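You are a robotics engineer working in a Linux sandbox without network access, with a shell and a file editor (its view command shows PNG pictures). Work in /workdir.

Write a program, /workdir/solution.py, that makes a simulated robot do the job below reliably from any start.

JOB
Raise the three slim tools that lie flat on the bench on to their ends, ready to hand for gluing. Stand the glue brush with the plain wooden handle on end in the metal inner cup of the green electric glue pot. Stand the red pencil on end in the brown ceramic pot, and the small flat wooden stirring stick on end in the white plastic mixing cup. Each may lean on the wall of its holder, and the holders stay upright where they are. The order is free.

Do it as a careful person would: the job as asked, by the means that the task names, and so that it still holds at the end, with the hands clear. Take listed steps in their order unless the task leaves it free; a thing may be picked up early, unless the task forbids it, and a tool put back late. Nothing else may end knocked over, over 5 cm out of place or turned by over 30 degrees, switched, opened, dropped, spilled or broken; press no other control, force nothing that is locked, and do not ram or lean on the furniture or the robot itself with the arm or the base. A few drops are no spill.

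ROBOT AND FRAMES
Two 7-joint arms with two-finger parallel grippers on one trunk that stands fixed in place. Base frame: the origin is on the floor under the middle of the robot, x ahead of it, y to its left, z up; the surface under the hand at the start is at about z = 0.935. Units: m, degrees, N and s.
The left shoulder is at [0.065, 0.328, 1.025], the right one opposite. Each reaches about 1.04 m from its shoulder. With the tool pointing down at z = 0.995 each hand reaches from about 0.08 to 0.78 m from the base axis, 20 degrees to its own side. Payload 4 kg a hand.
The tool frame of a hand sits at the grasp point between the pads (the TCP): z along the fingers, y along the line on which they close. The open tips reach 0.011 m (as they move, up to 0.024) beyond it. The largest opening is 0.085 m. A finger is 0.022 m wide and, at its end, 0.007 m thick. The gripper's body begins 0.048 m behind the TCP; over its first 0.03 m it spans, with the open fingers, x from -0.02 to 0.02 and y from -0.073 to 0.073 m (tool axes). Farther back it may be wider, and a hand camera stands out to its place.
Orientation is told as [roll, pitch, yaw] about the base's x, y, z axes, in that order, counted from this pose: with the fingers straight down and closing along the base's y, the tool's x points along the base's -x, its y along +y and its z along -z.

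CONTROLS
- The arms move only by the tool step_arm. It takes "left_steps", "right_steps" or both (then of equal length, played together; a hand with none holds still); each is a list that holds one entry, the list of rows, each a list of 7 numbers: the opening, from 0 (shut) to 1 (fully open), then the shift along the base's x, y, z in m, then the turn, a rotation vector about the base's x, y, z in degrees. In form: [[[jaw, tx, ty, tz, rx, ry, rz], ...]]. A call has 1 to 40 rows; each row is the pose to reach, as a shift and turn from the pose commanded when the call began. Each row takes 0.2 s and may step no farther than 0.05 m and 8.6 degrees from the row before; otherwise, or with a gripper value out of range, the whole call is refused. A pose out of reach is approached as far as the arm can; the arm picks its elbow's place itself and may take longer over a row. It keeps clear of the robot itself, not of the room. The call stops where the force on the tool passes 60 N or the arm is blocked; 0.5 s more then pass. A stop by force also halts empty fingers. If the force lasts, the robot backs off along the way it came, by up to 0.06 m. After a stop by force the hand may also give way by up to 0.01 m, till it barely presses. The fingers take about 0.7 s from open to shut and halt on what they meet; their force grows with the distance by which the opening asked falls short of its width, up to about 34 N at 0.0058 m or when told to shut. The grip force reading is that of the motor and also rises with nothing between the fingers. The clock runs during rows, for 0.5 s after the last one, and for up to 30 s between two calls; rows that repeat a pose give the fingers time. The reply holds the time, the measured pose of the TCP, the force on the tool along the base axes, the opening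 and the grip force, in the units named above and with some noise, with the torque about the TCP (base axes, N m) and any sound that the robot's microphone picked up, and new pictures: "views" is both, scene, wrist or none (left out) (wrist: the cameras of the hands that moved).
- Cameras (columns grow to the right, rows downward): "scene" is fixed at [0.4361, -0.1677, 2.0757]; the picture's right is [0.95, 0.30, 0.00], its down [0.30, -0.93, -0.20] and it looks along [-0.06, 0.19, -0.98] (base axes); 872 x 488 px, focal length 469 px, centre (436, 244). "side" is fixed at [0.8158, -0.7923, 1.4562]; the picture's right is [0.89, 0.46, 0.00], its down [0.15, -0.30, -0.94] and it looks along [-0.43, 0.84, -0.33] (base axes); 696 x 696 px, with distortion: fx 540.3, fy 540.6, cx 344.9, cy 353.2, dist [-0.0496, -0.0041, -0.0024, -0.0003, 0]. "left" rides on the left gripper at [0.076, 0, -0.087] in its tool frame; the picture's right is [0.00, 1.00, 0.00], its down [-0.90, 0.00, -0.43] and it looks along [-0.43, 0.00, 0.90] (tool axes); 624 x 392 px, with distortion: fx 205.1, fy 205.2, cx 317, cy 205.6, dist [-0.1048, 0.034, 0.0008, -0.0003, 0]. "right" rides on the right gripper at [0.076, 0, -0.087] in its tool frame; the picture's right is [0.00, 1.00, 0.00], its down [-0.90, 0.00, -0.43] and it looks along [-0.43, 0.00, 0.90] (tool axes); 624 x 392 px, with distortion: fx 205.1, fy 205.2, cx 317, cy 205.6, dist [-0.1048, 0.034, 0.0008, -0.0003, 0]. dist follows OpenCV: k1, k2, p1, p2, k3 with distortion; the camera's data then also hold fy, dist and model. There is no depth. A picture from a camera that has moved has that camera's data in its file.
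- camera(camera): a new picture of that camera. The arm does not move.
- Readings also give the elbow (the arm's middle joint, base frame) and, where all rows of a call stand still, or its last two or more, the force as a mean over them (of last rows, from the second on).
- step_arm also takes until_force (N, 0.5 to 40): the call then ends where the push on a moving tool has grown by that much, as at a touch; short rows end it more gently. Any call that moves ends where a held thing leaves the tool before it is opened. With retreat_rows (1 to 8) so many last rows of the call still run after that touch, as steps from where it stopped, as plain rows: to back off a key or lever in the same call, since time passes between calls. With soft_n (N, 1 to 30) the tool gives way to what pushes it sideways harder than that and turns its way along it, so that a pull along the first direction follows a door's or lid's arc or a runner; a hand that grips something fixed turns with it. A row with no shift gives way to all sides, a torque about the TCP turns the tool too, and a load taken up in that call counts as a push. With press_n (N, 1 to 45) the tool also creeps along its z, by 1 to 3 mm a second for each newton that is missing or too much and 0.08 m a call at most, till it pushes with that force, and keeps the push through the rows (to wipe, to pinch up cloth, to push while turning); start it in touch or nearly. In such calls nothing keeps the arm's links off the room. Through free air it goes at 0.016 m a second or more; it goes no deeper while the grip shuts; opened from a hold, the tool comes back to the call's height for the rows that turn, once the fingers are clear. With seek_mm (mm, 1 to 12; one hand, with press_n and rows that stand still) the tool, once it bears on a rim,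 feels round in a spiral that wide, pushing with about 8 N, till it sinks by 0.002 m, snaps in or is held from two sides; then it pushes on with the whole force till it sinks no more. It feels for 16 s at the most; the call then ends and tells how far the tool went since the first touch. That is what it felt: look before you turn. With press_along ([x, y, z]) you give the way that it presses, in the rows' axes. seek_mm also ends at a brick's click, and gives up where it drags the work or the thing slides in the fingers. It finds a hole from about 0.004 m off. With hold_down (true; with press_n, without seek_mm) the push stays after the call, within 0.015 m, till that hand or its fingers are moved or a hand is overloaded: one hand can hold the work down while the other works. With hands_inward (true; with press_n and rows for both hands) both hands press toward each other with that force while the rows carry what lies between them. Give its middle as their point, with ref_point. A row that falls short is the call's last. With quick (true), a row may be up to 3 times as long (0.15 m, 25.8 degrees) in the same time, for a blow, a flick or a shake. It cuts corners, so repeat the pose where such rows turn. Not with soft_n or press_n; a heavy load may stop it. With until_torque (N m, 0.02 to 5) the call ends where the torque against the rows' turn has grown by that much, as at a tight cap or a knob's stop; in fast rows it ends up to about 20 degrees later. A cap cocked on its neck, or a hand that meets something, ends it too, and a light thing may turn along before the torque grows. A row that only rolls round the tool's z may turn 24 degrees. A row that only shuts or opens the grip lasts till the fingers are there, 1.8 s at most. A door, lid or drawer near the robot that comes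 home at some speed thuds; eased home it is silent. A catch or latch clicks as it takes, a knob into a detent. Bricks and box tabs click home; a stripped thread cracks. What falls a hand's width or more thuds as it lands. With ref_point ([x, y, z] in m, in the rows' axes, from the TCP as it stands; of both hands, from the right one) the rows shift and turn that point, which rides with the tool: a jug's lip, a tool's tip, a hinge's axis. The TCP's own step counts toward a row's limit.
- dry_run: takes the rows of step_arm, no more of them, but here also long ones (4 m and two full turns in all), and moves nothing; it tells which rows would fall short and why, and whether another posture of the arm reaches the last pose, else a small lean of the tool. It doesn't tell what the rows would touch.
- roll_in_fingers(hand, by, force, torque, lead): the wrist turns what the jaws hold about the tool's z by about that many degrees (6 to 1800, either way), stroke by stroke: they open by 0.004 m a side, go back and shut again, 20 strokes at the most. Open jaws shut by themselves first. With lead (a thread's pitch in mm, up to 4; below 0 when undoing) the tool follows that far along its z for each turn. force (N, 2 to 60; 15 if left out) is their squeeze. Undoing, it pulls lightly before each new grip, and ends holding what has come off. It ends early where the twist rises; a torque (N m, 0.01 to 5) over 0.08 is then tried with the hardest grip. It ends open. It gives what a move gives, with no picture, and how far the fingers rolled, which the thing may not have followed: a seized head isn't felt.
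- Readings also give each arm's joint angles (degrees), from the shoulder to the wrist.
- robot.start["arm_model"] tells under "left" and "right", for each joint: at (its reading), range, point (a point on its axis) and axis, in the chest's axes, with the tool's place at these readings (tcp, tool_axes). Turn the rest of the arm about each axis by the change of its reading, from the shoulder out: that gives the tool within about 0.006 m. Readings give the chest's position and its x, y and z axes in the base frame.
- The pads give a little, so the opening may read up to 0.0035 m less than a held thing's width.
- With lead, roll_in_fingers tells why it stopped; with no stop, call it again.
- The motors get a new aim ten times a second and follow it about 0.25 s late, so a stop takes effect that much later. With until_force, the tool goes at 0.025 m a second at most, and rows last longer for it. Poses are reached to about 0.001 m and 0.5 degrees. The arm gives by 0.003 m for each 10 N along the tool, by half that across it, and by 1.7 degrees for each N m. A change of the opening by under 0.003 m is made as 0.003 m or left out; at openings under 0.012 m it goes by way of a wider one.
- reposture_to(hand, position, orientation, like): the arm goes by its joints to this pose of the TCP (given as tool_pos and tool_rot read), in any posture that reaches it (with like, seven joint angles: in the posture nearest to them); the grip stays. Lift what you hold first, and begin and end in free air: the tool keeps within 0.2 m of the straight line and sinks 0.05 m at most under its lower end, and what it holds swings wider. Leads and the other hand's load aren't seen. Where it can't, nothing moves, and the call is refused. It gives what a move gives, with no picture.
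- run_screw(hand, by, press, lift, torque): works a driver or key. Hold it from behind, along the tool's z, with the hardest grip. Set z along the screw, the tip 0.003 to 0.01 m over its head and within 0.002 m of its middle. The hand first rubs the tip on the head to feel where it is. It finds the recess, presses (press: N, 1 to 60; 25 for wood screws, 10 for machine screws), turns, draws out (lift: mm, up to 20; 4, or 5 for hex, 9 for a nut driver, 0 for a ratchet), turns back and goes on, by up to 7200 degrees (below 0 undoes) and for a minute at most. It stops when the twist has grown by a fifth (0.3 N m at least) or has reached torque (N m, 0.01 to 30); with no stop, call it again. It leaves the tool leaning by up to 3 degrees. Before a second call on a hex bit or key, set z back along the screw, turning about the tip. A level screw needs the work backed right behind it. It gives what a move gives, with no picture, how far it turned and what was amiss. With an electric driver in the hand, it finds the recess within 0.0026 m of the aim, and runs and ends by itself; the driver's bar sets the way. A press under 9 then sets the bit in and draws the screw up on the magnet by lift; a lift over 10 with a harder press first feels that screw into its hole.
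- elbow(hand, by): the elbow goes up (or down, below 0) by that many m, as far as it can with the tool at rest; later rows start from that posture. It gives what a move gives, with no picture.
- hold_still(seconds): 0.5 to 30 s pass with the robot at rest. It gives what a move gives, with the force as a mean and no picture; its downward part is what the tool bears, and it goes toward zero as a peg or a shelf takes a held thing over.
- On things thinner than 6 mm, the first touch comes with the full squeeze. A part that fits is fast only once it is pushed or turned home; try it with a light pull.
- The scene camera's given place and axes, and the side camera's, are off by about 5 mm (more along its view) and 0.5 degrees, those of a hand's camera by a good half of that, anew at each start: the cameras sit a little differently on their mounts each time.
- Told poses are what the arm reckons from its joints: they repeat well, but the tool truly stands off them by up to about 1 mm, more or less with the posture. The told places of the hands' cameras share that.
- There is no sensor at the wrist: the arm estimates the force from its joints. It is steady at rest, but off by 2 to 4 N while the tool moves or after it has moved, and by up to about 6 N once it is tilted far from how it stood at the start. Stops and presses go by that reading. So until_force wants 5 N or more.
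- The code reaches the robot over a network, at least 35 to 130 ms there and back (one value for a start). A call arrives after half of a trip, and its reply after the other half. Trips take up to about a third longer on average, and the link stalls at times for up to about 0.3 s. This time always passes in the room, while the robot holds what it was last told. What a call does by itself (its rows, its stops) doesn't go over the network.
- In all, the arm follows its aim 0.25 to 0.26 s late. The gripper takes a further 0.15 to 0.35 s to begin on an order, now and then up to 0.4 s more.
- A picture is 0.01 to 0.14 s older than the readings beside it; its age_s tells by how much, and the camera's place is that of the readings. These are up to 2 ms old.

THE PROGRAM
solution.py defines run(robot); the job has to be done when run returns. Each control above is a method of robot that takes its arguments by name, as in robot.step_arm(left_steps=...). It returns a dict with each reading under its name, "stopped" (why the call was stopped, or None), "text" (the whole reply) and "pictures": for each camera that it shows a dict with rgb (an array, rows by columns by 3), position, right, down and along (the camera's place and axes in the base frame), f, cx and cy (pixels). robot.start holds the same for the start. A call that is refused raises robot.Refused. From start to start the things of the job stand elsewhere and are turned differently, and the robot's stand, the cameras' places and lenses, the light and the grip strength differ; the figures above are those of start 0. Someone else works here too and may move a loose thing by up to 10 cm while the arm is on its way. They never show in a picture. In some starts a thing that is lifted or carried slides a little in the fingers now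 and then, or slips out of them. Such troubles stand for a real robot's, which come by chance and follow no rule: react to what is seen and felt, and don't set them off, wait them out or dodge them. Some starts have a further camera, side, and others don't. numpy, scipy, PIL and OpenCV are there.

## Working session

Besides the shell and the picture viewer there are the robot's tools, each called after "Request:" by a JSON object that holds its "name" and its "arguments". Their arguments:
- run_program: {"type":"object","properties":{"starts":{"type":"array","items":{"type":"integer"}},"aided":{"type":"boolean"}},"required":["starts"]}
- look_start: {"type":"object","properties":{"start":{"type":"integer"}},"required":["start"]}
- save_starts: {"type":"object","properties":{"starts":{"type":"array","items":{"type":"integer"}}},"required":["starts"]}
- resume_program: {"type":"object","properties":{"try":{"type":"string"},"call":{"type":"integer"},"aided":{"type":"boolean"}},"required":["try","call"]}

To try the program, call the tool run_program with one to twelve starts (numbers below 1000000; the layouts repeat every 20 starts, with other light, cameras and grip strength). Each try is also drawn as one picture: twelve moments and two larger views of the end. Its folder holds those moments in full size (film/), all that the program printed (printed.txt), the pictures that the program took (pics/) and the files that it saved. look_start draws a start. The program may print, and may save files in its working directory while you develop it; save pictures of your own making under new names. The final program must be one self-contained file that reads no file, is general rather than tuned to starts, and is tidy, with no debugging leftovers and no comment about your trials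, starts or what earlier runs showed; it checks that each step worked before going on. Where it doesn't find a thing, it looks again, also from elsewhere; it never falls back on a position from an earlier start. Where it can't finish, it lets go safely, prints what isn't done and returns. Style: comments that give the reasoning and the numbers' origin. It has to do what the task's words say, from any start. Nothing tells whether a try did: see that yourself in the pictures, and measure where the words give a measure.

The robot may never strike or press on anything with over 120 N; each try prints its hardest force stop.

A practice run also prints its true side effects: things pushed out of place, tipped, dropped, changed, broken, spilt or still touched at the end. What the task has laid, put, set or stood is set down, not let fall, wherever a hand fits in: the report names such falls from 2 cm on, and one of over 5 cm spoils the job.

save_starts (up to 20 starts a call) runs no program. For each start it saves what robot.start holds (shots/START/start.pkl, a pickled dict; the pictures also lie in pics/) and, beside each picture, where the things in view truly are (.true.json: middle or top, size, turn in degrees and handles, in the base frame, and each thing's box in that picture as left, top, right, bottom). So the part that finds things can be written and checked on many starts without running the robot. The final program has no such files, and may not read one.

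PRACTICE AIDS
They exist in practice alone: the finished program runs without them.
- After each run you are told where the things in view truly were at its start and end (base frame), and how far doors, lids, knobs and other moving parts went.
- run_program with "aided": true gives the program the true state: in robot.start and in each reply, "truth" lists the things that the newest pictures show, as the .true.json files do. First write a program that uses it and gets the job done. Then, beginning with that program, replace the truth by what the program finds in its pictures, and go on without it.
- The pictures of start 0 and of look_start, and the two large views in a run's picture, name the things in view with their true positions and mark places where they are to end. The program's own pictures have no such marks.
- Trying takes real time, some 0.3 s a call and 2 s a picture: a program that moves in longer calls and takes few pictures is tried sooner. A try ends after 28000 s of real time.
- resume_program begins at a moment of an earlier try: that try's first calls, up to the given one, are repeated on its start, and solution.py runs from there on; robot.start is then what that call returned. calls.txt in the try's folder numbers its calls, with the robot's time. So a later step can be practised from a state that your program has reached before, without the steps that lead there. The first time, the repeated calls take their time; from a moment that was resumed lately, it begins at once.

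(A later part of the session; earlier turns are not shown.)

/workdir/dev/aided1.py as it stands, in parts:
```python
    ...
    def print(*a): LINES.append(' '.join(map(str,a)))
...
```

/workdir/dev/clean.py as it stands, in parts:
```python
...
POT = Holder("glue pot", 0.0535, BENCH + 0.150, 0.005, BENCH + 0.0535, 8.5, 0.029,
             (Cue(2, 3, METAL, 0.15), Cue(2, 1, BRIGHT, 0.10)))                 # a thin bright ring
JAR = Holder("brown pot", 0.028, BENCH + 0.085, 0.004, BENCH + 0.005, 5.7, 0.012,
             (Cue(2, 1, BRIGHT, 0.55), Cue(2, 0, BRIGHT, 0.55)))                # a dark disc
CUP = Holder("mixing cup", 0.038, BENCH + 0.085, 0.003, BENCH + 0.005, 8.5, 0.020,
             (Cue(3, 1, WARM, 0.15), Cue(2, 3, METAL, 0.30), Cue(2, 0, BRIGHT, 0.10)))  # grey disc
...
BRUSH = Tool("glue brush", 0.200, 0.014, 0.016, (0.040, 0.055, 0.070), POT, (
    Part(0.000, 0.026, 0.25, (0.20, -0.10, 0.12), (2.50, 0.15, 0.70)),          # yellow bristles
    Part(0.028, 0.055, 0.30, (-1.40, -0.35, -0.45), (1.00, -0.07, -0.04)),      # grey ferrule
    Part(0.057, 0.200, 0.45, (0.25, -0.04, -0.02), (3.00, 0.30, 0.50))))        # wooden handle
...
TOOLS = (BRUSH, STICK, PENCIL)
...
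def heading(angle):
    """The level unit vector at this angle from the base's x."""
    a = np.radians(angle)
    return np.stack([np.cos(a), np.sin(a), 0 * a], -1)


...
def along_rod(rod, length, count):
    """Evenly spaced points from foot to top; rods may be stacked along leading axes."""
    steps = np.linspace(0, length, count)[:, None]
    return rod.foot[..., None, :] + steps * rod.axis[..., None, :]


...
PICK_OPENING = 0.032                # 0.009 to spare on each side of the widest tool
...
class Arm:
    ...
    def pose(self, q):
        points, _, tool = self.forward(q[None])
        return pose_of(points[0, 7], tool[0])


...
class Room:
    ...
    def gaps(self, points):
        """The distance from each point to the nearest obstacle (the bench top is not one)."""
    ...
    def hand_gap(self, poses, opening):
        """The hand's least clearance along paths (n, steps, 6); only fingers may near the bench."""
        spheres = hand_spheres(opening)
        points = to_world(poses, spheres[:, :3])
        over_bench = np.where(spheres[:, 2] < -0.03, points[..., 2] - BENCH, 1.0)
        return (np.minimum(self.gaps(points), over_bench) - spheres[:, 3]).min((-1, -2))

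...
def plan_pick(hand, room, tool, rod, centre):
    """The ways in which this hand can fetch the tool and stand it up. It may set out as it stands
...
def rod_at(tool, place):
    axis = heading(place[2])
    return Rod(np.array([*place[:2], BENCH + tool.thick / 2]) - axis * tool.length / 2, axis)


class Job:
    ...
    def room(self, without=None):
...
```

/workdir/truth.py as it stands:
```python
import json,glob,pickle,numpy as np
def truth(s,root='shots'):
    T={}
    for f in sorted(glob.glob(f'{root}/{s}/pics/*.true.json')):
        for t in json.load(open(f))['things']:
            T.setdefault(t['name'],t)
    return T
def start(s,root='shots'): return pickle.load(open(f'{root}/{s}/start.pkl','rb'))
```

```bash
cd /workdir && cat > dev/t_plan.py <<'E'
import sys,time; sys.path.insert(0,'.')
from truth import *
exec(open('dev/clean.py').read())
from multiprocessing import Pool
np.set_printoptions(precision=3,suppress=True,linewidth=170)
TN={POT:'glue pot liner',JAR:'brush jar',CUP:'mixing cup'}
class R: pass
def one(a):
    s,seed=a; r=R(); r.start=start(s); T=truth(s); J=Job(r); out=[]; rng=np.random.default_rng(seed*100+s)
    for h in J.hands:
        h.joints=h.arm.postures[2]; h.aim=h.pose=h.arm.pose(h.joints)
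    for h,n in TN.items(): J.places[h]=np.array(T[n]['centre'][:2])
    for t in TOOLS: J.places[t]=np.array([*T[t.name]['centre'][:2],180. if t is BRUSH else T[t.name]['yaw']])
    for t in TOOLS:
        while seed:
            p=J.places[t]+[*(rng.uniform(.03,.1)*heading(rng.uniform(0,360)))[:2],rng.uniform(-30,30)]
            if p[0]>J.places[POT][0]-.49 and J.room(t).gaps(along_rod(rod_at(t,p),t.length,20)).min()>.012: J.places[t]=p; break
        t0=time.time(); room=J.room(t); rod=rod_at(t,J.places[t])
        P=[sorted(plan_pick(h,room,t,rod,J.places[t.holder]),key=lambda p:p.cost)[:1] for h in J.hands]; P=sum(P,[])
        if not P: out.append(f'{s}/{seed} {t.name} NONE {J.places[t]}')
        else:
            p=min(P,key=lambda p:p.cost)
            if p.cost>12 or (t is BRUSH and not seed and s<2): out.append(f'{s}/{seed} {t.name[:6]} {[(o.hand.name[0],round(float(o.cost),1)) for o in P]} {tuple(p.pinch)} {J.places[t]} holder {J.places[t.holder]} gap {room.hand_gap(p.pose[None,None],PICK_OPENING)} t {time.time()-t0:.1f}')
        del J.places[t]; J.lifted.add(t)
    return out
if __name__=='__main__':
    with Pool(2) as P:
        for o in P.imap(one,[(s,k) for k in map(int,sys.argv[1:]) for s in range(20)]):
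            for l in o: print(l,flush=True)
E
export OMP_NUM_THREADS=1 OPENBLAS_NUM_THREADS=1; time python3 dev/t_plan.py 0 1
```

```text
0/0 glue b [('l', 17.7)] (False, 15, 0.04) [  0.35    0.233 180.   ] holder [0.775 0.15 ] gap [0.047] t 1.1
1/0 glue b [('l', 24.6)] (False, 15, 0.04) [  0.3     0.233 180.   ] holder [0.725 0.15 ] gap [0.027] t 0.9
2/0 glue b [('l', 30.8)] (False, 0, 0.04) [  0.25    0.283 180.   ] holder [0.675 0.2  ] gap [0.029] t 0.4
2/0 stirri [('l', 16.1), ('r', 22.8)] (True, 15, 0.047) [  0.224   0.119 107.   ] holder [0.353 0.192] gap [0.019] t 0.9
3/0 glue b [('l', 24.6)] (False, 15, 0.04) [  0.3     0.233 180.   ] holder [0.725 0.15 ] gap [0.051] t 1.1
3/0 stirri [('l', 64.2), ('r', 13.5)] (False, 30, 0.047) [   0.286    0.04  -104.   ] holder [0.402 0.127] gap [0.028] t 1.5
4/0 glue b [('l', 41.2)] (False, 15, 0.04) [  0.35    0.183 180.   ] holder [0.775 0.1  ] gap [0.006] t 0.8
5/0 glue b [('l', 17.5)] (False, 15, 0.04) [  0.35    0.233 180.   ] holder [0.775 0.15 ] gap [0.051] t 1.2
6/0 glue b [('l', 32.2)] (False, 15, 0.04) [  0.35    0.183 180.   ] holder [0.775 0.1  ] gap [0.038] t 1.4
7/0 glue b [('l', 23.6), ('r', 53.1)] (False, 15, 0.04) [  0.3     0.183 180.   ] holder [0.725 0.1  ] gap [0.051] t 1.1
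8/0 glue b [('l', 22.7), ('r', 68.8)] (False, 0, 0.04) [  0.25    0.233 180.   ] holder [0.675 0.15 ] gap [0.05] t 0.9
9/0 glue b [('l', 32.1)] (False, 15, 0.04) [  0.35    0.183 180.   ] holder [0.775 0.1  ] gap [0.021] t 1.1
9/0 stirri [('l', 14.3), ('r', 29.7)] (False, 15, 0.06) [  0.391   0.224 172.   ] holder [0.456 0.093] gap [0.051] t 0.9
9/0 pencil [('r', 23.7)] (True, 30, 0.046) [ 0.489 -0.308 82.   ] holder [ 0.453 -0.097] gap [0.003] t 1.1
10/0 glue b [('l', 24.6)] (False, 15, 0.04) [  0.3     0.233 180.   ] holder [0.725 0.15 ] gap [0.051] t 0.7
11/0 glue b [('l', 24.6)] (False, 15, 0.04) [  0.3     0.233 180.   ] holder [0.725 0.15 ] gap [0.051] t 0.8
12/0 glue b [('l', 17.6)] (False, 15, 0.04) [  0.35    0.233 180.   ] holder [0.775 0.15 ] gap [0.051] t 1.0
13/0 glue b [('l', 24.6)] (False, 15, 0.04) [  0.3     0.233 180.   ] holder [0.725 0.15 ] gap [0.051] t 1.1
13/0 stirri [('l', 29.9), ('r', 20.8)] (False, 30, 0.047) [   0.308   -0.01  -101.   ] holder [0.41  0.032] gap [0.046] t 1.2
13/0 pencil [('l', 167.5), ('r', 13.0)] (False, 15, 0.032) [   0.299   -0.219 -171.   ] holder [ 0.435 -0.174] gap [0.051] t 0.8
14/0 glue b [('l', 24.6)] (False, 15, 0.04) [  0.3     0.233 180.   ] holder [0.725 0.15 ] gap [0.051] t 0.8
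14/0 stirri [('l', 15.3)] (False, 30, 0.034) [ 0.359  0.078 88.   ] holder [0.426 0.001] gap [0.046] t 0.9
14/0 pencil [('r', 13.5)] (False, 15, 0.06) [   0.36    -0.254 -173.   ] holder [ 0.32  -0.178] gap [0.014] t 0.6
15/0 glue b [('l', 24.7)] (False, 15, 0.04) [  0.3     0.233 180.   ] holder [0.725 0.15 ] gap [0.051] t 1.0
16/0 glue b [('l', 22.8), ('r', 68.7)] (False, 0, 0.04) [  0.25    0.233 180.   ] holder [0.675 0.15 ] gap [0.05] t 0.9
16/0 stirri [('l', 25.7), ('r', 39.5)] (False, 15, 0.06) [   0.239   -0.063 -178.   ] holder [0.363 0.014] gap [0.051] t 0.8
17/0 glue b [('l', 24.6)] (False, 15, 0.04) [  0.3     0.233 180.   ] holder [0.725 0.15 ] gap [0.051] t 1.1
18/0 glue b [('l', 32.2)] (False, 15, 0.04) [  0.35    0.183 180.   ] holder [0.775 0.1  ] gap [0.051] t 1.3
19/0 glue b [('l', 17.6)] (False, 15, 0.04) [  0.35    0.233 180.   ] holder [0.775 0.15 ] gap [0.051] t 1.1
19/0 stirri [('l', 21.8), ('r', 18.2)] (True, 15, 0.034) [  0.45  -0.08 -80.  ] holder [0.429 0.089] gap [0.009] t 1.2
0/1 glue b [('l', 29.0)] (False, 15, 0.04) [  0.383   0.228 185.788] holder [0.775 0.15 ] gap [0.038] t 1.5
1/1 glue b [('l', 31.0)] (False, 0, 0.04) [  0.239   0.307 197.088] holder [0.725 0.15 ] gap [0.022] t 0.7
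2/1 glue b [('l', 33.8)] (False, 15, 0.04) [  0.215   0.262 199.43 ] holder [0.675 0.2  ] gap [0.009] t 1.2
2/1 stirri [('l', 12.0), ('r', 19.2)] (False, 15, 0.034) [  0.204   0.072 104.833] holder [0.353 0.192] gap [0.051] t 1.1
3/1 glue b [('l', 31.3)] (False, 15, 0.055) [  0.308   0.284 160.921] holder [0.725 0.15 ] gap [0.039] t 0.8
3/1 stirri [('l', 14.2), ('r', 101.6)] (True, 15, 0.034) [   0.342   -0.03  -127.786] holder [0.402 0.127] gap [0.016] t 1.7
4/1 glue b [('l', 23.1)] (False, 15, 0.04) [  0.323   0.21  195.233] holder [0.775 0.1  ] gap [0.019] t 1.7
5/1 glue b [('l', 24.0)] (False, 15, 0.04) [  0.425   0.229 155.804] holder [0.775 0.15 ] gap [0.05] t 1.3
6/1 glue b [('l', 27.8)] (False, 15, 0.055) [  0.411   0.169 158.328] holder [0.775 0.1  ] gap [0.013] t 1.3
7/1 glue b [('l', 35.6)] (False, 15, 0.07) [  0.359   0.179 160.032] holder [0.725 0.1  ] gap [0.051] t 0.9
8/1 glue b [('l', 23.0), ('r', 86.3)] (False, 0, 0.07) [  0.189   0.167 157.074] holder [0.675 0.15 ] gap [0.033] t 0.7
9/1 glue b [('l', 27.9)] (False, 15, 0.04) [  0.307   0.152 161.67 ] holder [0.775 0.1  ] gap [0.049] t 1.0
9/1 stirri [('l', 17.9), ('r', 25.0)] (False, 15, 0.047) [  0.35    0.223 174.558] holder [0.456 0.093] gap [0.051] t 0.8
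9/1 pencil [('r', 113.8)] (False, 0, 0.046) [ 0.509 -0.234 97.615] holder [ 0.453 -0.097] gap [-0.013] t 1.1
10/1 glue b [('l', 25.1)] (False, 15, 0.04) [  0.304   0.298 202.581] holder [0.725 0.15 ] gap [0.051] t 1.5
11/1 glue b [('l', 27.4)] (False, 15, 0.04) [  0.32    0.269 180.358] holder [0.725 0.15 ] gap [0.051] t 0.9
11/1 stirri [('l', 12.8), ('r', 14.2)] (True, 30, 0.034) [   0.27    -0.069 -125.446] holder [0.412 0.129] gap [0.011] t 1.4
12/1 glue b [('l', 23.9)] (False, 15, 0.04) [  0.371   0.201 197.92 ] holder [0.775 0.15 ] gap [0.016] t 1.8
12/1 stirri [('l', 16.4), ('r', 12.6)] (False, 30, 0.034) [  0.369   0.006 -43.213] holder [0.4   0.127] gap [0.046] t 1.4
13/1 glue b [('l', 21.1)] (False, 15, 0.04) [  0.32    0.261 158.686] holder [0.725 0.15 ] gap [0.051] t 0.8
13/1 stirri [('l', 15.2), ('r', 16.5)] (True, 15, 0.034) [  0.238   0.008 -71.069] holder [0.41  0.032] gap [0.051] t 1.0
14/1 glue b [('l', 23.1)] (False, 15, 0.04) [  0.351   0.296 176.003] holder [0.725 0.15 ] gap [0.051] t 0.5
15/1 glue b [('l', 25.7)] (False, 15, 0.055) [  0.237   0.185 182.65 ] holder [0.725 0.15 ] gap [0.051] t 1.0
15/1 stirri [('l', 32.2), ('r', 29.1)] (False, 30, 0.034) [   0.326    0.054 -175.962] holder [0.387 0.12 ] gap [0.001] t 1.0
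15/1 pencil [('l', 273.2), ('r', 15.4)] (True, 30, 0.032) [ 0.304 -0.015 76.818] holder [ 0.392 -0.214] gap [0.046] t 1.2
16/1 glue b [('l', 22.9)] (False, 15, 0.04) [  0.28    0.204 207.431] holder [0.675 0.15 ] gap [0.051] t 2.1
16/1 stirri [('l', 26.7), ('r', 22.7)] (True, 30, 0.047) [   0.19    -0.078 -189.223] holder [0.363 0.014] gap [0.036] t 1.0
17/1 glue b [('l', 20.0)] (False, 15, 0.04) [  0.35    0.309 186.244] holder [0.725 0.15 ] gap [0.051] t 0.7
18/1 glue b [('l', 33.1)] (False, 15, 0.07) [  0.419   0.149 176.264] holder [0.775 0.1  ] gap [0.021] t 1.2
18/1 pencil [('l', 48.6), ('r', 15.2)] (False, 30, 0.032) [   0.334   -0.125 -163.377] holder [ 0.463 -0.306] gap [0.046] t 1.1
19/1 glue b [('l', 24.9)] (False, 15, 0.04) [  0.339   0.137 199.141] holder [0.775 0.15 ] gap [0.051] t 1.5
19/1 stirri [('l', 17.0), ('r', 196.2)] (True, 30, 0.034) [   0.452   -0.12  -108.567] holder [0.429 0.089] gap [0.009] t 0.8
real	1m8.089s
user	2m12.431s
sys	0m1.186s
```

Request:
{"name": "run_program", "arguments": {"starts": [13,14,16,17,18,19,22,24], "aided": true}}

```text
start 13: the program ran to its end; ended at 274 s after 125 calls; force stops 0; side effects: none; picture: runs/012_start13/film.png
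truly, at the start (base frame, m): glue brush middle [0.3, 0.233, 0.943], turned -90.0 degrees; glue pot liner middle [0.725, 0.15, 1.056], turned -90.0 degrees; stirring stick middle [0.308, -0.01, 0.938], turned -101.0 degrees; mixing cup middle [0.41, 0.032, 0.978], turned 0.0 degrees; pencil middle [0.299, -0.219, 0.939], turned -171.0 degrees; brush jar middle [0.435, -0.174, 0.977], turned 170.0 degrees; kitchen scale tare button middle [0.534, 0.425, 0.954], slid to -0.0 (shut 0.0, open 0.002); white keytop middle [0.6, -0.335, 0.956], turned -90.0 degrees; white keytop middle [0.6, -0.37, 0.956], turned -90.0 degrees; white keytop middle [0.6, -0.3, 0.956], turned -90.0 degrees; white keytop middle [0.6, -0.405, 0.956], turned -90.0 degrees; white keytop middle [0.6, -0.44, 0.956], turned -90.0 degrees; white keytop middle [0.6, -0.475, 0.956], turned -90.0 degrees; keytop rack middle [0.597, -0.44, 0.95], turned -90.0 degrees; white keytop middle [0.6, -0.51, 0.956], turned -90.0 degrees; white keytop middle [0.6, -0.545, 0.956], turned -90.0 degrees
truly, at the end (base frame, m): glue brush middle [0.731, 0.179, 1.068], turned 135.0 degrees; glue pot liner middle [0.725, 0.15, 1.056], turned -90.0 degrees; stirring stick middle [0.426, 0.002, 1.019], turned -62.0 degrees; mixing cup middle [0.41, 0.029, 0.978], turned 3.0 degrees; pencil middle [0.425, -0.195, 1.024], turned -118.0 degrees; brush jar middle [0.435, -0.174, 0.977], turned 170.0 degrees; kitchen scale tare button middle [0.534, 0.425, 0.954], slid to -0.0 (shut 0.0, open 0.002); white keytop middle [0.6, -0.475, 0.956], turned -90.0 degrees; white keytop middle [0.6, -0.44, 0.956], turned -90.0 degrees; white keytop middle [0.6, -0.51, 0.956], turned -90.0 degrees; white keytop middle [0.6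, -0.405, 0.956], turned -90.0 degrees; white keytop middle [0.6, -0.545, 0.956], turned -90.0 degrees; white keytop middle [0.6, -0.37, 0.956], turned -90.0 degrees; polishing rag middle [0.362, 0.745, 0.938], its own corners [[0.251, 0.832, 0.938], [0.278, 0.635, 0.941], [0.473, 0.661, 0.939], [0.449, 0.855, 0.938]], 100% lying open; white keytop middle [0.6, -0.58, 0.956], turned -90.0 degrees; white keytop middle [0.6, -0.335, 0.956], turned -90.0 degrees
truly, parts that move: kitchen scale tare button slides from 0 (shut) to 2 (open) mm: -0 at the start, -0 to -0 on the way, -0 at the end; dial turns from 0 (shut) to 355 (open) degrees: 0 at the start, 0 to 0 on the way, 0 at the end; glue pot switch turns from -14 (shut) to 14 (open) degrees: -14 at the start, -14 to -14 on the way, -14 at the end; liner thermometer needle turns from 0 (shut) to 270 (open) degrees: 0 at the start, 0 to 0 on the way, 0 at the end; jacket thermometer needle turns from 0 (shut) to 270 (open) degrees: 0 at the start, 0 to 0 on the way, 0 at the end

start 14: the program ran to its end; ended at 265 s after 127 calls; force stops 0; side effects: none; picture: runs/012_start14/film.png
truly, at the start (base frame, m): glue brush middle [0.3, 0.233, 0.943], turned -90.0 degrees; glue pot liner middle [0.725, 0.15, 1.056], turned -90.0 degrees; stirring stick middle [0.359, 0.078, 0.938], turned 88.0 degrees; mixing cup middle [0.426, 0.001, 0.978], turned -3.0 degrees; pencil middle [0.36, -0.254, 0.939], turned -173.0 degrees; brush jar middle [0.32, -0.178, 0.977], turned -105.0 degrees; kitchen scale tare button middle [0.534, 0.425, 0.954], slid to -0.0 (shut 0.0, open 0.002); white keytop middle [0.6, -0.335, 0.956], turned -90.0 degrees; white keytop middle [0.6, -0.37, 0.956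], turned -90.0 degrees; white keytop middle [0.6, -0.3, 0.956], turned -90.0 degrees; white keytop middle [0.6, -0.405, 0.956], turned -90.0 degrees; white keytop middle [0.6, -0.44, 0.956], turned -90.0 degrees; white keytop middle [0.6, -0.475, 0.956], turned -90.0 degrees; keytop rack middle [0.597, -0.44, 0.95], turned -90.0 degrees; white keytop middle [0.6, -0.51, 0.956], turned -90.0 degrees; white keytop middle [0.6, -0.545, 0.956], turned -90.0 degrees
truly, at the end (base frame, m): glue brush middle [0.732, 0.191, 1.088], turned 53.0 degrees; glue pot liner middle [0.725, 0.15, 1.056], turned -90.0 degrees; stirring stick middle [0.447, 0.018, 1.007], turned 111.0 degrees; mixing cup middle [0.455, -0.002, 0.978], turned -13.0 degrees; pencil middle [0.323, -0.2, 1.024], turned -88.0 degrees; brush jar middle [0.32, -0.178, 0.977], turned -105.0 degrees; kitchen scale tare button middle [0.534, 0.425, 0.954], slid to -0.0 (shut 0.0, open 0.002); white keytop middle [0.6, -0.475, 0.956], turned -90.0 degrees; white keytop middle [0.6, -0.44, 0.956], turned -90.0 degrees; white keytop middle [0.6, -0.51, 0.956], turned -90.0 degrees; white keytop middle [0.6, -0.405, 0.956], turned -90.0 degrees; white keytop middle [0.6, -0.545, 0.956], turned -90.0 degrees; white keytop middle [0.6, -0.37, 0.956], turned -90.0 degrees; polishing rag middle [0.362, 0.745, 0.938], its own corners [[0.251, 0.832, 0.938], [0.278, 0.635, 0.941], [0.473, 0.661, 0.939], [0.449, 0.855, 0.938]], 100% lying open; white keytop middle [0.6, -0.58, 0.956], turned -90.0 degrees; white keytop middle [0.6, -0.335, 0.956], turned -90.0 degrees
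truly, parts that move: kitchen scale tare button slides from 0 (shut) to 2 (open) mm: -0 at the start, -0 to -0 on the way, -0 at the end; dial turns from 0 (shut) to 355 (open) degrees: 0 at the start, 0 to 0 on the way, 0 at the end; glue pot switch turns from -14 (shut) to 14 (open) degrees: -14 at the start, -14 to -14 on the way, -14 at the end; ink pad lid turns from 0 (shut) to 165 (open) degrees: -0 at the start, -0 to -0 on the way, -0 at the end; jacket thermometer needle turns from 0 (shut) to 270 (open) degrees: 0 at the start, 0 to 0 on the way, 0 at the end

start 16: the program ran to its end; ended at 192 s after 90 calls; force stops 0; side effects: none; picture: runs/012_start16/film.png
truly, at the start (base frame, m): glue brush middle [0.25, 0.233, 0.943], turned -90.0 degrees; glue pot liner middle [0.675, 0.15, 1.056], turned -90.0 degrees; stirring stick middle [0.239, -0.063, 0.938], turned -178.0 degrees; mixing cup middle [0.363, 0.014, 0.978], turned -58.0 degrees; pencil middle [0.26, -0.228, 0.939], turned 73.0 degrees; brush jar middle [0.382, -0.219, 0.977], turned -104.0 degrees; kitchen scale tare button middle [0.484, 0.425, 0.954], slid to -0.0 (shut 0.0, open 0.002); white keytop middle [0.55, -0.335, 0.956], turned -90.0 degrees; white keytop middle [0.55, -0.37, 0.956], turned -90.0 degrees; white keytop middle [0.55, -0.3, 0.956], turned -90.0 degrees; white keytop middle [0.55, -0.405, 0.956], turned -90.0 degrees; white keytop middle [0.55, -0.44, 0.956], turned -90.0 degrees; white keytop middle [0.55, -0.475, 0.956], turned -90.0 degrees; keytop rack middle [0.547, -0.44, 0.95], turned -90.0 degrees; white keytop middle [0.55, -0.51, 0.956], turned -90.0 degrees; kitchen scale middle [0.57, 0.48, 0.944], turned -90.0 degrees
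truly, at the end (base frame, m): glue brush middle [0.662, 0.108, 1.088], turned 111.0 degrees; glue pot liner middle [0.672, 0.148, 1.056], turned -87.0 degrees; stirring stick middle [0.369, 0.05, 1.018], turned 82.0 degrees; mixing cup middle [0.363, 0.019, 0.978], turned -59.0 degrees; pencil middle [0.377, -0.241, 1.025], turned -115.0 degrees; brush jar middle [0.382, -0.219, 0.977], turned -104.0 degrees; kitchen scale tare button middle [0.484, 0.425, 0.954], slid to -0.0 (shut 0.0, open 0.002); white keytop middle [0.55, -0.475, 0.956], turned -90.0 degrees; white keytop middle [0.55, -0.44, 0.956], turned -90.0 degrees; white keytop middle [0.55, -0.51, 0.956], turned -90.0 degrees; white keytop middle [0.55, -0.405, 0.956], turned -90.0 degrees; white keytop middle [0.55, -0.545, 0.956], turned -90.0 degrees; white keytop middle [0.55, -0.37, 0.956], turned -90.0 degrees; white keytop middle [0.55, -0.58, 0.956], turned -90.0 degrees; keytop rack middle [0.547, -0.44, 0.95], turned -90.0 degrees; white keytop middle [0.55, -0.335, 0.956], turned -90.0 degrees
truly, parts that move: kitchen scale tare button slides from 0 (shut) to 2 (open) mm: -0 at the start, -0 to -0 on the way, -0 at the end; dial turns from 0 (shut) to 355 (open) degrees: 0 at the start, 0 to 0 on the way, 0 at the end; glue pot switch turns from -14 (shut) to 14 (open) degrees: -14 at the start, -14 to -14 on the way, -14 at the end; jacket thermometer needle turns from 0 (shut) to 270 (open) degrees: 0 at the start, 0 to 0 on the way, 0 at the end

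start 17: the program ran to its end; ended at 692 s after 327 calls; force stops 3, the hardest at 84 N; side effects: none; picture: runs/012_start17/film.png
truly, at the start (base frame, m): glue brush middle [0.3, 0.233, 0.943], turned -90.0 degrees; glue pot liner middle [0.725, 0.15, 1.056], turned -90.0 degrees; stirring stick middle [0.304, 0.133, 0.938], turned 40.0 degrees; mixing cup middle [0.366, 0.003, 0.978], turned -44.0 degrees; pencil middle [0.26, -0.361, 0.939], turned -96.0 degrees; brush jar middle [0.401, -0.142, 0.977], turned -57.0 degrees; kitchen scale tare button middle [0.534, 0.425, 0.954], slid to -0.0 (shut 0.0, open 0.002); white keytop middle [0.6, -0.335, 0.956], turned -90.0 degrees; white keytop middle [0.6, -0.37, 0.956], turned -90.0 degrees; white keytop middle [0.6, -0.3, 0.956], turned -90.0 degrees; white keytop middle [0.6, -0.405, 0.956], turned -90.0 degrees; white keytop middle [0.6, -0.44, 0.956], turned -90.0 degrees; white keytop middle [0.6, -0.475, 0.956], turned -90.0 degrees; keytop rack middle [0.597, -0.44, 0.95], turned -90.0 degrees; white keytop middle [0.6, -0.51, 0.956], turned -90.0 degrees; white keytop middle [0.6, -0.545, 0.956], turned -90.0 degrees
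truly, at the end (base frame, m): glue brush middle [0.711, 0.108, 1.088], turned 169.0 degrees; glue pot liner middle [0.722, 0.148, 1.056], turned -86.0 degrees; stirring stick middle [0.372, 0.035, 1.018], turned -103.0 degrees; mixing cup middle [0.366, 0.004, 0.978], turned -44.0 degrees; pencil middle [0.434, -0.128, 1.014], turned -161.0 degrees; brush jar middle [0.416, -0.133, 0.977], turned -59.0 degrees; kitchen scale tare button middle [0.534, 0.425, 0.954], slid to -0.0 (shut 0.0, open 0.002); white keytop middle [0.6, -0.475, 0.956], turned -90.0 degrees; white keytop middle [0.6, -0.44, 0.956], turned -90.0 degrees; white keytop middle [0.6, -0.51, 0.956], turned -90.0 degrees; white keytop middle [0.6, -0.405, 0.956], turned -90.0 degrees; white keytop middle [0.6, -0.545, 0.956], turned -90.0 degrees; white keytop middle [0.6, -0.37, 0.956], turned -90.0 degrees; white keytop middle [0.6, -0.58, 0.956], turned -90.0 degrees; white keytop middle [0.6, -0.335, 0.956], turned -90.0 degrees; keytop rack middle [0.597, -0.44, 0.95], turned -90.0 degrees
truly, parts that move: kitchen scale tare button slides from 0 (shut) to 2 (open) mm: -0 at the start, -0 to -0 on the way, -0 at the end; glue pot switch turns from -14 (shut) to 14 (open) degrees: -14 at the start, -14 to -14 on the way, -14 at the end; ink pad lid turns from 0 (shut) to 165 (open) degrees: -0 at the start, -0 to -0 on the way, -0 at the end; jacket thermometer needle turns from 0 (shut) to 270 (open) degrees: 0 at the start, 0 to 0 on the way, 0 at the end

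start 18: the program ran to its end; ended at 257 s after 136 calls; force stops 0; side effects: none; picture: runs/012_start18/film.png
truly, at the start (base frame, m): glue brush middle [0.35, 0.183, 0.943], turned -90.0 degrees; glue pot liner middle [0.775, 0.1, 1.056], turned -90.0 degrees; stirring stick middle [0.333, 0.085, 0.938], turned -148.0 degrees; mixing cup middle [0.483, -0.051, 0.978], turned 179.0 degrees; pencil middle [0.403, -0.159, 0.939], turned -162.0 degrees; brush jar middle [0.463, -0.306, 0.977], turned -88.0 degrees; kitchen scale tare button middle [0.584, 0.375, 0.954], slid to -0.0 (shut 0.0, open 0.002); white keytop middle [0.65, -0.35, 0.956], turned -90.0 degrees; white keytop middle [0.65, -0.385, 0.956], turned -90.0 degrees; white keytop middle [0.65, -0.42, 0.956], turned -90.0 degrees; white keytop middle [0.65, -0.455, 0.956], turned -90.0 degrees; white keytop middle [0.65, -0.49, 0.956], turned -90.0 degrees; white keytop middle [0.65, -0.525, 0.956], turned -90.0 degrees; kitchen scale middle [0.67, 0.43, 0.944], turned -90.0 degrees; keytop rack middle [0.647, -0.49, 0.95], turned -90.0 degrees; key lead middle [0.682, -0.262, 0.944], turned -90.0 degrees
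truly, at the end (base frame, m): glue brush middle [0.741, 0.074, 1.088], turned 77.0 degrees; glue pot liner middle [0.775, 0.1, 1.056], turned -89.0 degrees; stirring stick middle [0.455, -0.037, 1.018], turned 152.0 degrees; mixing cup middle [0.483, -0.051, 0.978], turned 179.0 degrees; pencil middle [0.458, -0.328, 1.025], turned -100.0 degrees; brush jar middle [0.463, -0.306, 0.977], turned -88.0 degrees; polishing rag middle [0.412, 0.695, 0.938], its own corners [[0.301, 0.782, 0.938], [0.328, 0.585, 0.941], [0.523, 0.611, 0.939], [0.499, 0.805, 0.938]], 100% lying open; kitchen scale tare button middle [0.584, 0.375, 0.954], slid to -0.0 (shut 0.0, open 0.002); white keytop middle [0.65, -0.455, 0.956], turned -90.0 degrees; white keytop middle [0.65, -0.49, 0.956], turned -90.0 degrees; white keytop middle [0.65, -0.42, 0.956], turned -90.0 degrees; white keytop middle [0.65, -0.525, 0.956], turned -90.0 degrees; white keytop middle [0.65, -0.385, 0.956], turned -90.0 degrees; white keytop middle [0.65, -0.56, 0.956], turned -90.0 degrees; white keytop middle [0.65, -0.35, 0.956], turned -90.0 degrees; sanding block middle [0.6, 0.63, 0.95], turned -10.0 degrees
truly, parts that move: kitchen scale tare button slides from 0 (shut) to 2 (open) mm: -0 at the start, -0 to -0 on the way, -0 at the end; dial turns from 0 (shut) to 355 (open) degrees: 0 at the start, 0 to 0 on the way, 0 at the end; glue pot switch turns from -14 (shut) to 14 (open) degrees: -14 at the start, -14 to -14 on the way, -14 at the end; jacket thermometer needle turns from 0 (shut) to 270 (open) degrees: 0 at the start, 0 to 0 on the way, 0 at the end

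start 19: the program ran to its end; ended at 497 s after 277 calls; force stops 0; side effects: none; picture: runs/012_start19/film.png
truly, at the start (base frame, m): glue brush middle [0.35, 0.233, 0.943], turned -90.0 degrees; glue pot liner middle [0.775, 0.15, 1.056], turned -90.0 degrees; stirring stick middle [0.45, -0.08, 0.938], turned -80.0 degrees; mixing cup middle [0.429, 0.089, 0.978], turned -65.0 degrees; pencil middle [0.448, -0.353, 0.939], turned 124.0 degrees; brush jar middle [0.479, -0.219, 0.977], turned -66.0 degrees; kitchen scale tare button middle [0.584, 0.425, 0.954], slid to -0.0 (shut 0.0, open 0.002); white keytop middle [0.65, -0.335, 0.956], turned -90.0 degrees; white keytop middle [0.65, -0.37, 0.956], turned -90.0 degrees; white keytop middle [0.65, -0.3, 0.956], turned -90.0 degrees; white keytop middle [0.65, -0.405, 0.956], turned -90.0 degrees; white keytop middle [0.65, -0.44, 0.956], turned -90.0 degrees; white keytop middle [0.65, -0.475, 0.956], turned -90.0 degrees; keytop rack middle [0.647, -0.44, 0.95], turned -90.0 degrees; white keytop middle [0.65, -0.51, 0.956], turned -90.0 degrees; white keytop middle [0.65, -0.545, 0.956], turned -90.0 degrees
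truly, at the end (base frame, m): glue brush middle [0.764, 0.192, 1.089], turned 82.0 degrees; glue pot liner middle [0.772, 0.152, 1.056], turned -93.0 degrees; stirring stick middle [0.424, 0.051, 1.019], turned 81.0 degrees; mixing cup middle [0.427, 0.083, 0.978], turned -60.0 degrees; pencil middle [0.469, -0.237, 1.016], turned -105.0 degrees; brush jar middle [0.478, -0.219, 0.977], turned -63.0 degrees; kitchen scale tare button middle [0.584, 0.425, 0.954], slid to -0.0 (shut 0.0, open 0.002); polishing rag middle [0.412, 0.745, 0.938], its own corners [[0.301, 0.832, 0.938], [0.328, 0.635, 0.941], [0.523, 0.661, 0.939], [0.499, 0.855, 0.938]], 100% lying open; white keytop middle [0.65, -0.475, 0.956], turned -90.0 degrees; white keytop middle [0.65, -0.44, 0.956], turned -90.0 degrees; white keytop middle [0.65, -0.51, 0.956], turned -90.0 degrees; white keytop middle [0.65, -0.405, 0.956], turned -90.0 degrees; white keytop middle [0.65, -0.545, 0.956], turned -90.0 degrees; white keytop middle [0.65, -0.37, 0.956], turned -90.0 degrees; white keytop middle [0.65, -0.58, 0.956], turned -90.0 degrees; white keytop middle [0.65, -0.335, 0.956], turned -90.0 degrees
truly, parts that move: kitchen scale tare button slides from 0 (shut) to 2 (open) mm: -0 at the start, -0 to -0 on the way, -0 at the end; dial turns from 0 (shut) to 355 (open) degrees: 0 at the start, 0 to 0 on the way, 0 at the end; glue pot switch turns from -14 (shut) to 14 (open) degrees: -14 at the start, -14 to -14 on the way, -14 at the end; liner thermometer needle turns from 0 (shut) to 270 (open) degrees: 0 at the start, 0 to 0 on the way, 0 at the end

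start 22: the program ran to its end; ended at 176 s after 80 calls; force stops 0; side effects: none; picture: runs/012_start22/film.png
truly, at the start (base frame, m): glue brush middle [0.25, 0.283, 0.943], turned -90.0 degrees; glue pot liner middle [0.675, 0.2, 1.056], turned -90.0 degrees; stirring stick middle [0.224, 0.119, 0.938], turned 107.0 degrees; mixing cup middle [0.353, 0.192, 0.978], turned 165.0 degrees; pencil middle [0.278, -0.037, 0.939], turned -1.0 degrees; brush jar middle [0.353, 0.04, 0.977], turned -96.0 degrees; white keytop middle [0.55, -0.355, 0.956], turned -90.0 degrees; white keytop middle [0.55, -0.32, 0.956], turned -90.0 degrees; white keytop middle [0.55, -0.285, 0.956], turned -90.0 degrees; white keytop middle [0.55, -0.39, 0.956], turned -90.0 degrees; white keytop middle [0.55, -0.25, 0.956], turned -90.0 degrees; white keytop middle [0.55, -0.425, 0.956], turned -90.0 degrees; kitchen scale tare button middle [0.484, 0.475, 0.954], slid to -0.0 (shut 0.0, open 0.002); keytop rack middle [0.547, -0.39, 0.95], turned -90.0 degrees; white keytop middle [0.55, -0.46, 0.956], turned -90.0 degrees; white keytop middle [0.55, -0.495, 0.956], turned -90.0 degrees
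truly, at the end (base frame, m): glue brush middle [0.684, 0.16, 1.088], turned 134.0 degrees; glue pot liner middle [0.675, 0.2, 1.056], turned -90.0 degrees; stirring stick middle [0.342, 0.221, 1.018], turned 109.0 degrees; mixing cup middle [0.353, 0.192, 0.978], turned 165.0 degrees; pencil middle [0.352, 0.017, 1.024], turned 88.0 degrees; brush jar middle [0.353, 0.04, 0.977], turned -96.0 degrees; kitchen scale tare button middle [0.484, 0.475, 0.954], slid to -0.0 (shut 0.0, open 0.002); white keytop middle [0.55, -0.46, 0.956], turned -90.0 degrees; white keytop middle [0.55, -0.495, 0.956], turned -90.0 degrees; white keytop middle [0.55, -0.425, 0.956], turned -90.0 degrees; white keytop middle [0.55, -0.53, 0.956], turned -90.0 degrees; white keytop middle [0.55, -0.39, 0.956], turned -90.0 degrees; white keytop middle [0.55, -0.355, 0.956], turned -90.0 degrees; white keytop middle [0.55, -0.32, 0.956], turned -90.0 degrees; keytop rack middle [0.547, -0.39, 0.95], turned -90.0 degrees; white keytop middle [0.55, -0.285, 0.956], turned -90.0 degrees
truly, parts that move: kitchen scale tare button slides from 0 (shut) to 2 (open) mm: -0 at the start, -0 to -0 on the way, -0 at the end; dial turns from 0 (shut) to 355 (open) degrees: 0 at the start, 0 to 0 on the way, 0 at the end; glue pot switch turns from -14 (shut) to 14 (open) degrees: -14 at the start, -14 to -14 on the way, -14 at the end

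start 24: the program ran to its end; ended at 747 s after 331 calls; force stops 0; side effects: none; picture: runs/012_start24/film.png
truly, at the start (base frame, m): glue brush middle [0.35, 0.183, 0.943], turned -90.0 degrees; glue pot liner middle [0.775, 0.1, 1.056], turned -90.0 degrees; stirring stick middle [0.321, 0.075, 0.938], turned -68.0 degrees; mixing cup middle [0.466, -0.03, 0.978], turned -27.0 degrees; pencil middle [0.351, -0.245, 0.939], turned -134.0 degrees; brush jar middle [0.436, -0.134, 0.977], turned -87.0 degrees; kitchen scale tare button middle [0.584, 0.375, 0.954], slid to -0.0 (shut 0.0, open 0.002); white keytop middle [0.65, -0.35, 0.956], turned -90.0 degrees; white keytop middle [0.65, -0.385, 0.956], turned -90.0 degrees; white keytop middle [0.65, -0.42, 0.956], turned -90.0 degrees; white keytop middle [0.65, -0.455, 0.956], turned -90.0 degrees; white keytop middle [0.65, -0.49, 0.956], turned -90.0 degrees; white keytop middle [0.65, -0.525, 0.956], turned -90.0 degrees; kitchen scale middle [0.67, 0.43, 0.944], turned -90.0 degrees; keytop rack middle [0.647, -0.49, 0.95], turned -90.0 degrees; key lead middle [0.682, -0.262, 0.944], turned -90.0 degrees
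truly, at the end (base frame, m): glue brush middle [0.767, 0.142, 1.089], turned 81.0 degrees; glue pot liner middle [0.773, 0.101, 1.056], turned -92.0 degrees; stirring stick middle [0.465, 0.002, 1.019], turned -91.0 degrees; mixing cup middle [0.466, -0.029, 0.978], turned -27.0 degrees; pencil middle [0.438, -0.153, 1.016], turned -93.0 degrees; brush jar middle [0.436, -0.134, 0.977], turned -87.0 degrees; polishing rag middle [0.412, 0.695, 0.938], its own corners [[0.301, 0.782, 0.938], [0.328, 0.585, 0.941], [0.523, 0.611, 0.939], [0.499, 0.805, 0.938]], 100% lying open; kitchen scale tare button middle [0.584, 0.375, 0.954], slid to -0.0 (shut 0.0, open 0.002); white keytop middle [0.65, -0.455, 0.956], turned -90.0 degrees; white keytop middle [0.65, -0.49, 0.956], turned -90.0 degrees; white keytop middle [0.65, -0.42, 0.956], turned -90.0 degrees; white keytop middle [0.65, -0.525, 0.956], turned -90.0 degrees; white keytop middle [0.65, -0.385, 0.956], turned -90.0 degrees; white keytop middle [0.65, -0.56, 0.956], turned -90.0 degrees; white keytop middle [0.65, -0.35, 0.956], turned -90.0 degrees; sanding block middle [0.6, 0.63, 0.95], turned -10.0 degrees
truly, parts that move: kitchen scale tare button slides from 0 (shut) to 2 (open) mm: -0 at the start, -0 to -0 on the way, -0 at the end; glue pot switch turns from -14 (shut) to 14 (open) degrees: -14 at the start, -14 to -14 on the way, -14 at the end; dial turns from 0 (shut) to 355 (open) degrees: 0 at the start, 0 to 0 on the way, 0 at the end; jacket thermometer needle turns from 0 (shut) to 270 (open) degrees: 0 at the start, 0 to 0 on the way, 0 at the end; liner thermometer needle turns from 0 (shut) to 270 (open) degrees: 0 at the start, 0 to 0 on the way, 0 at the end
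```

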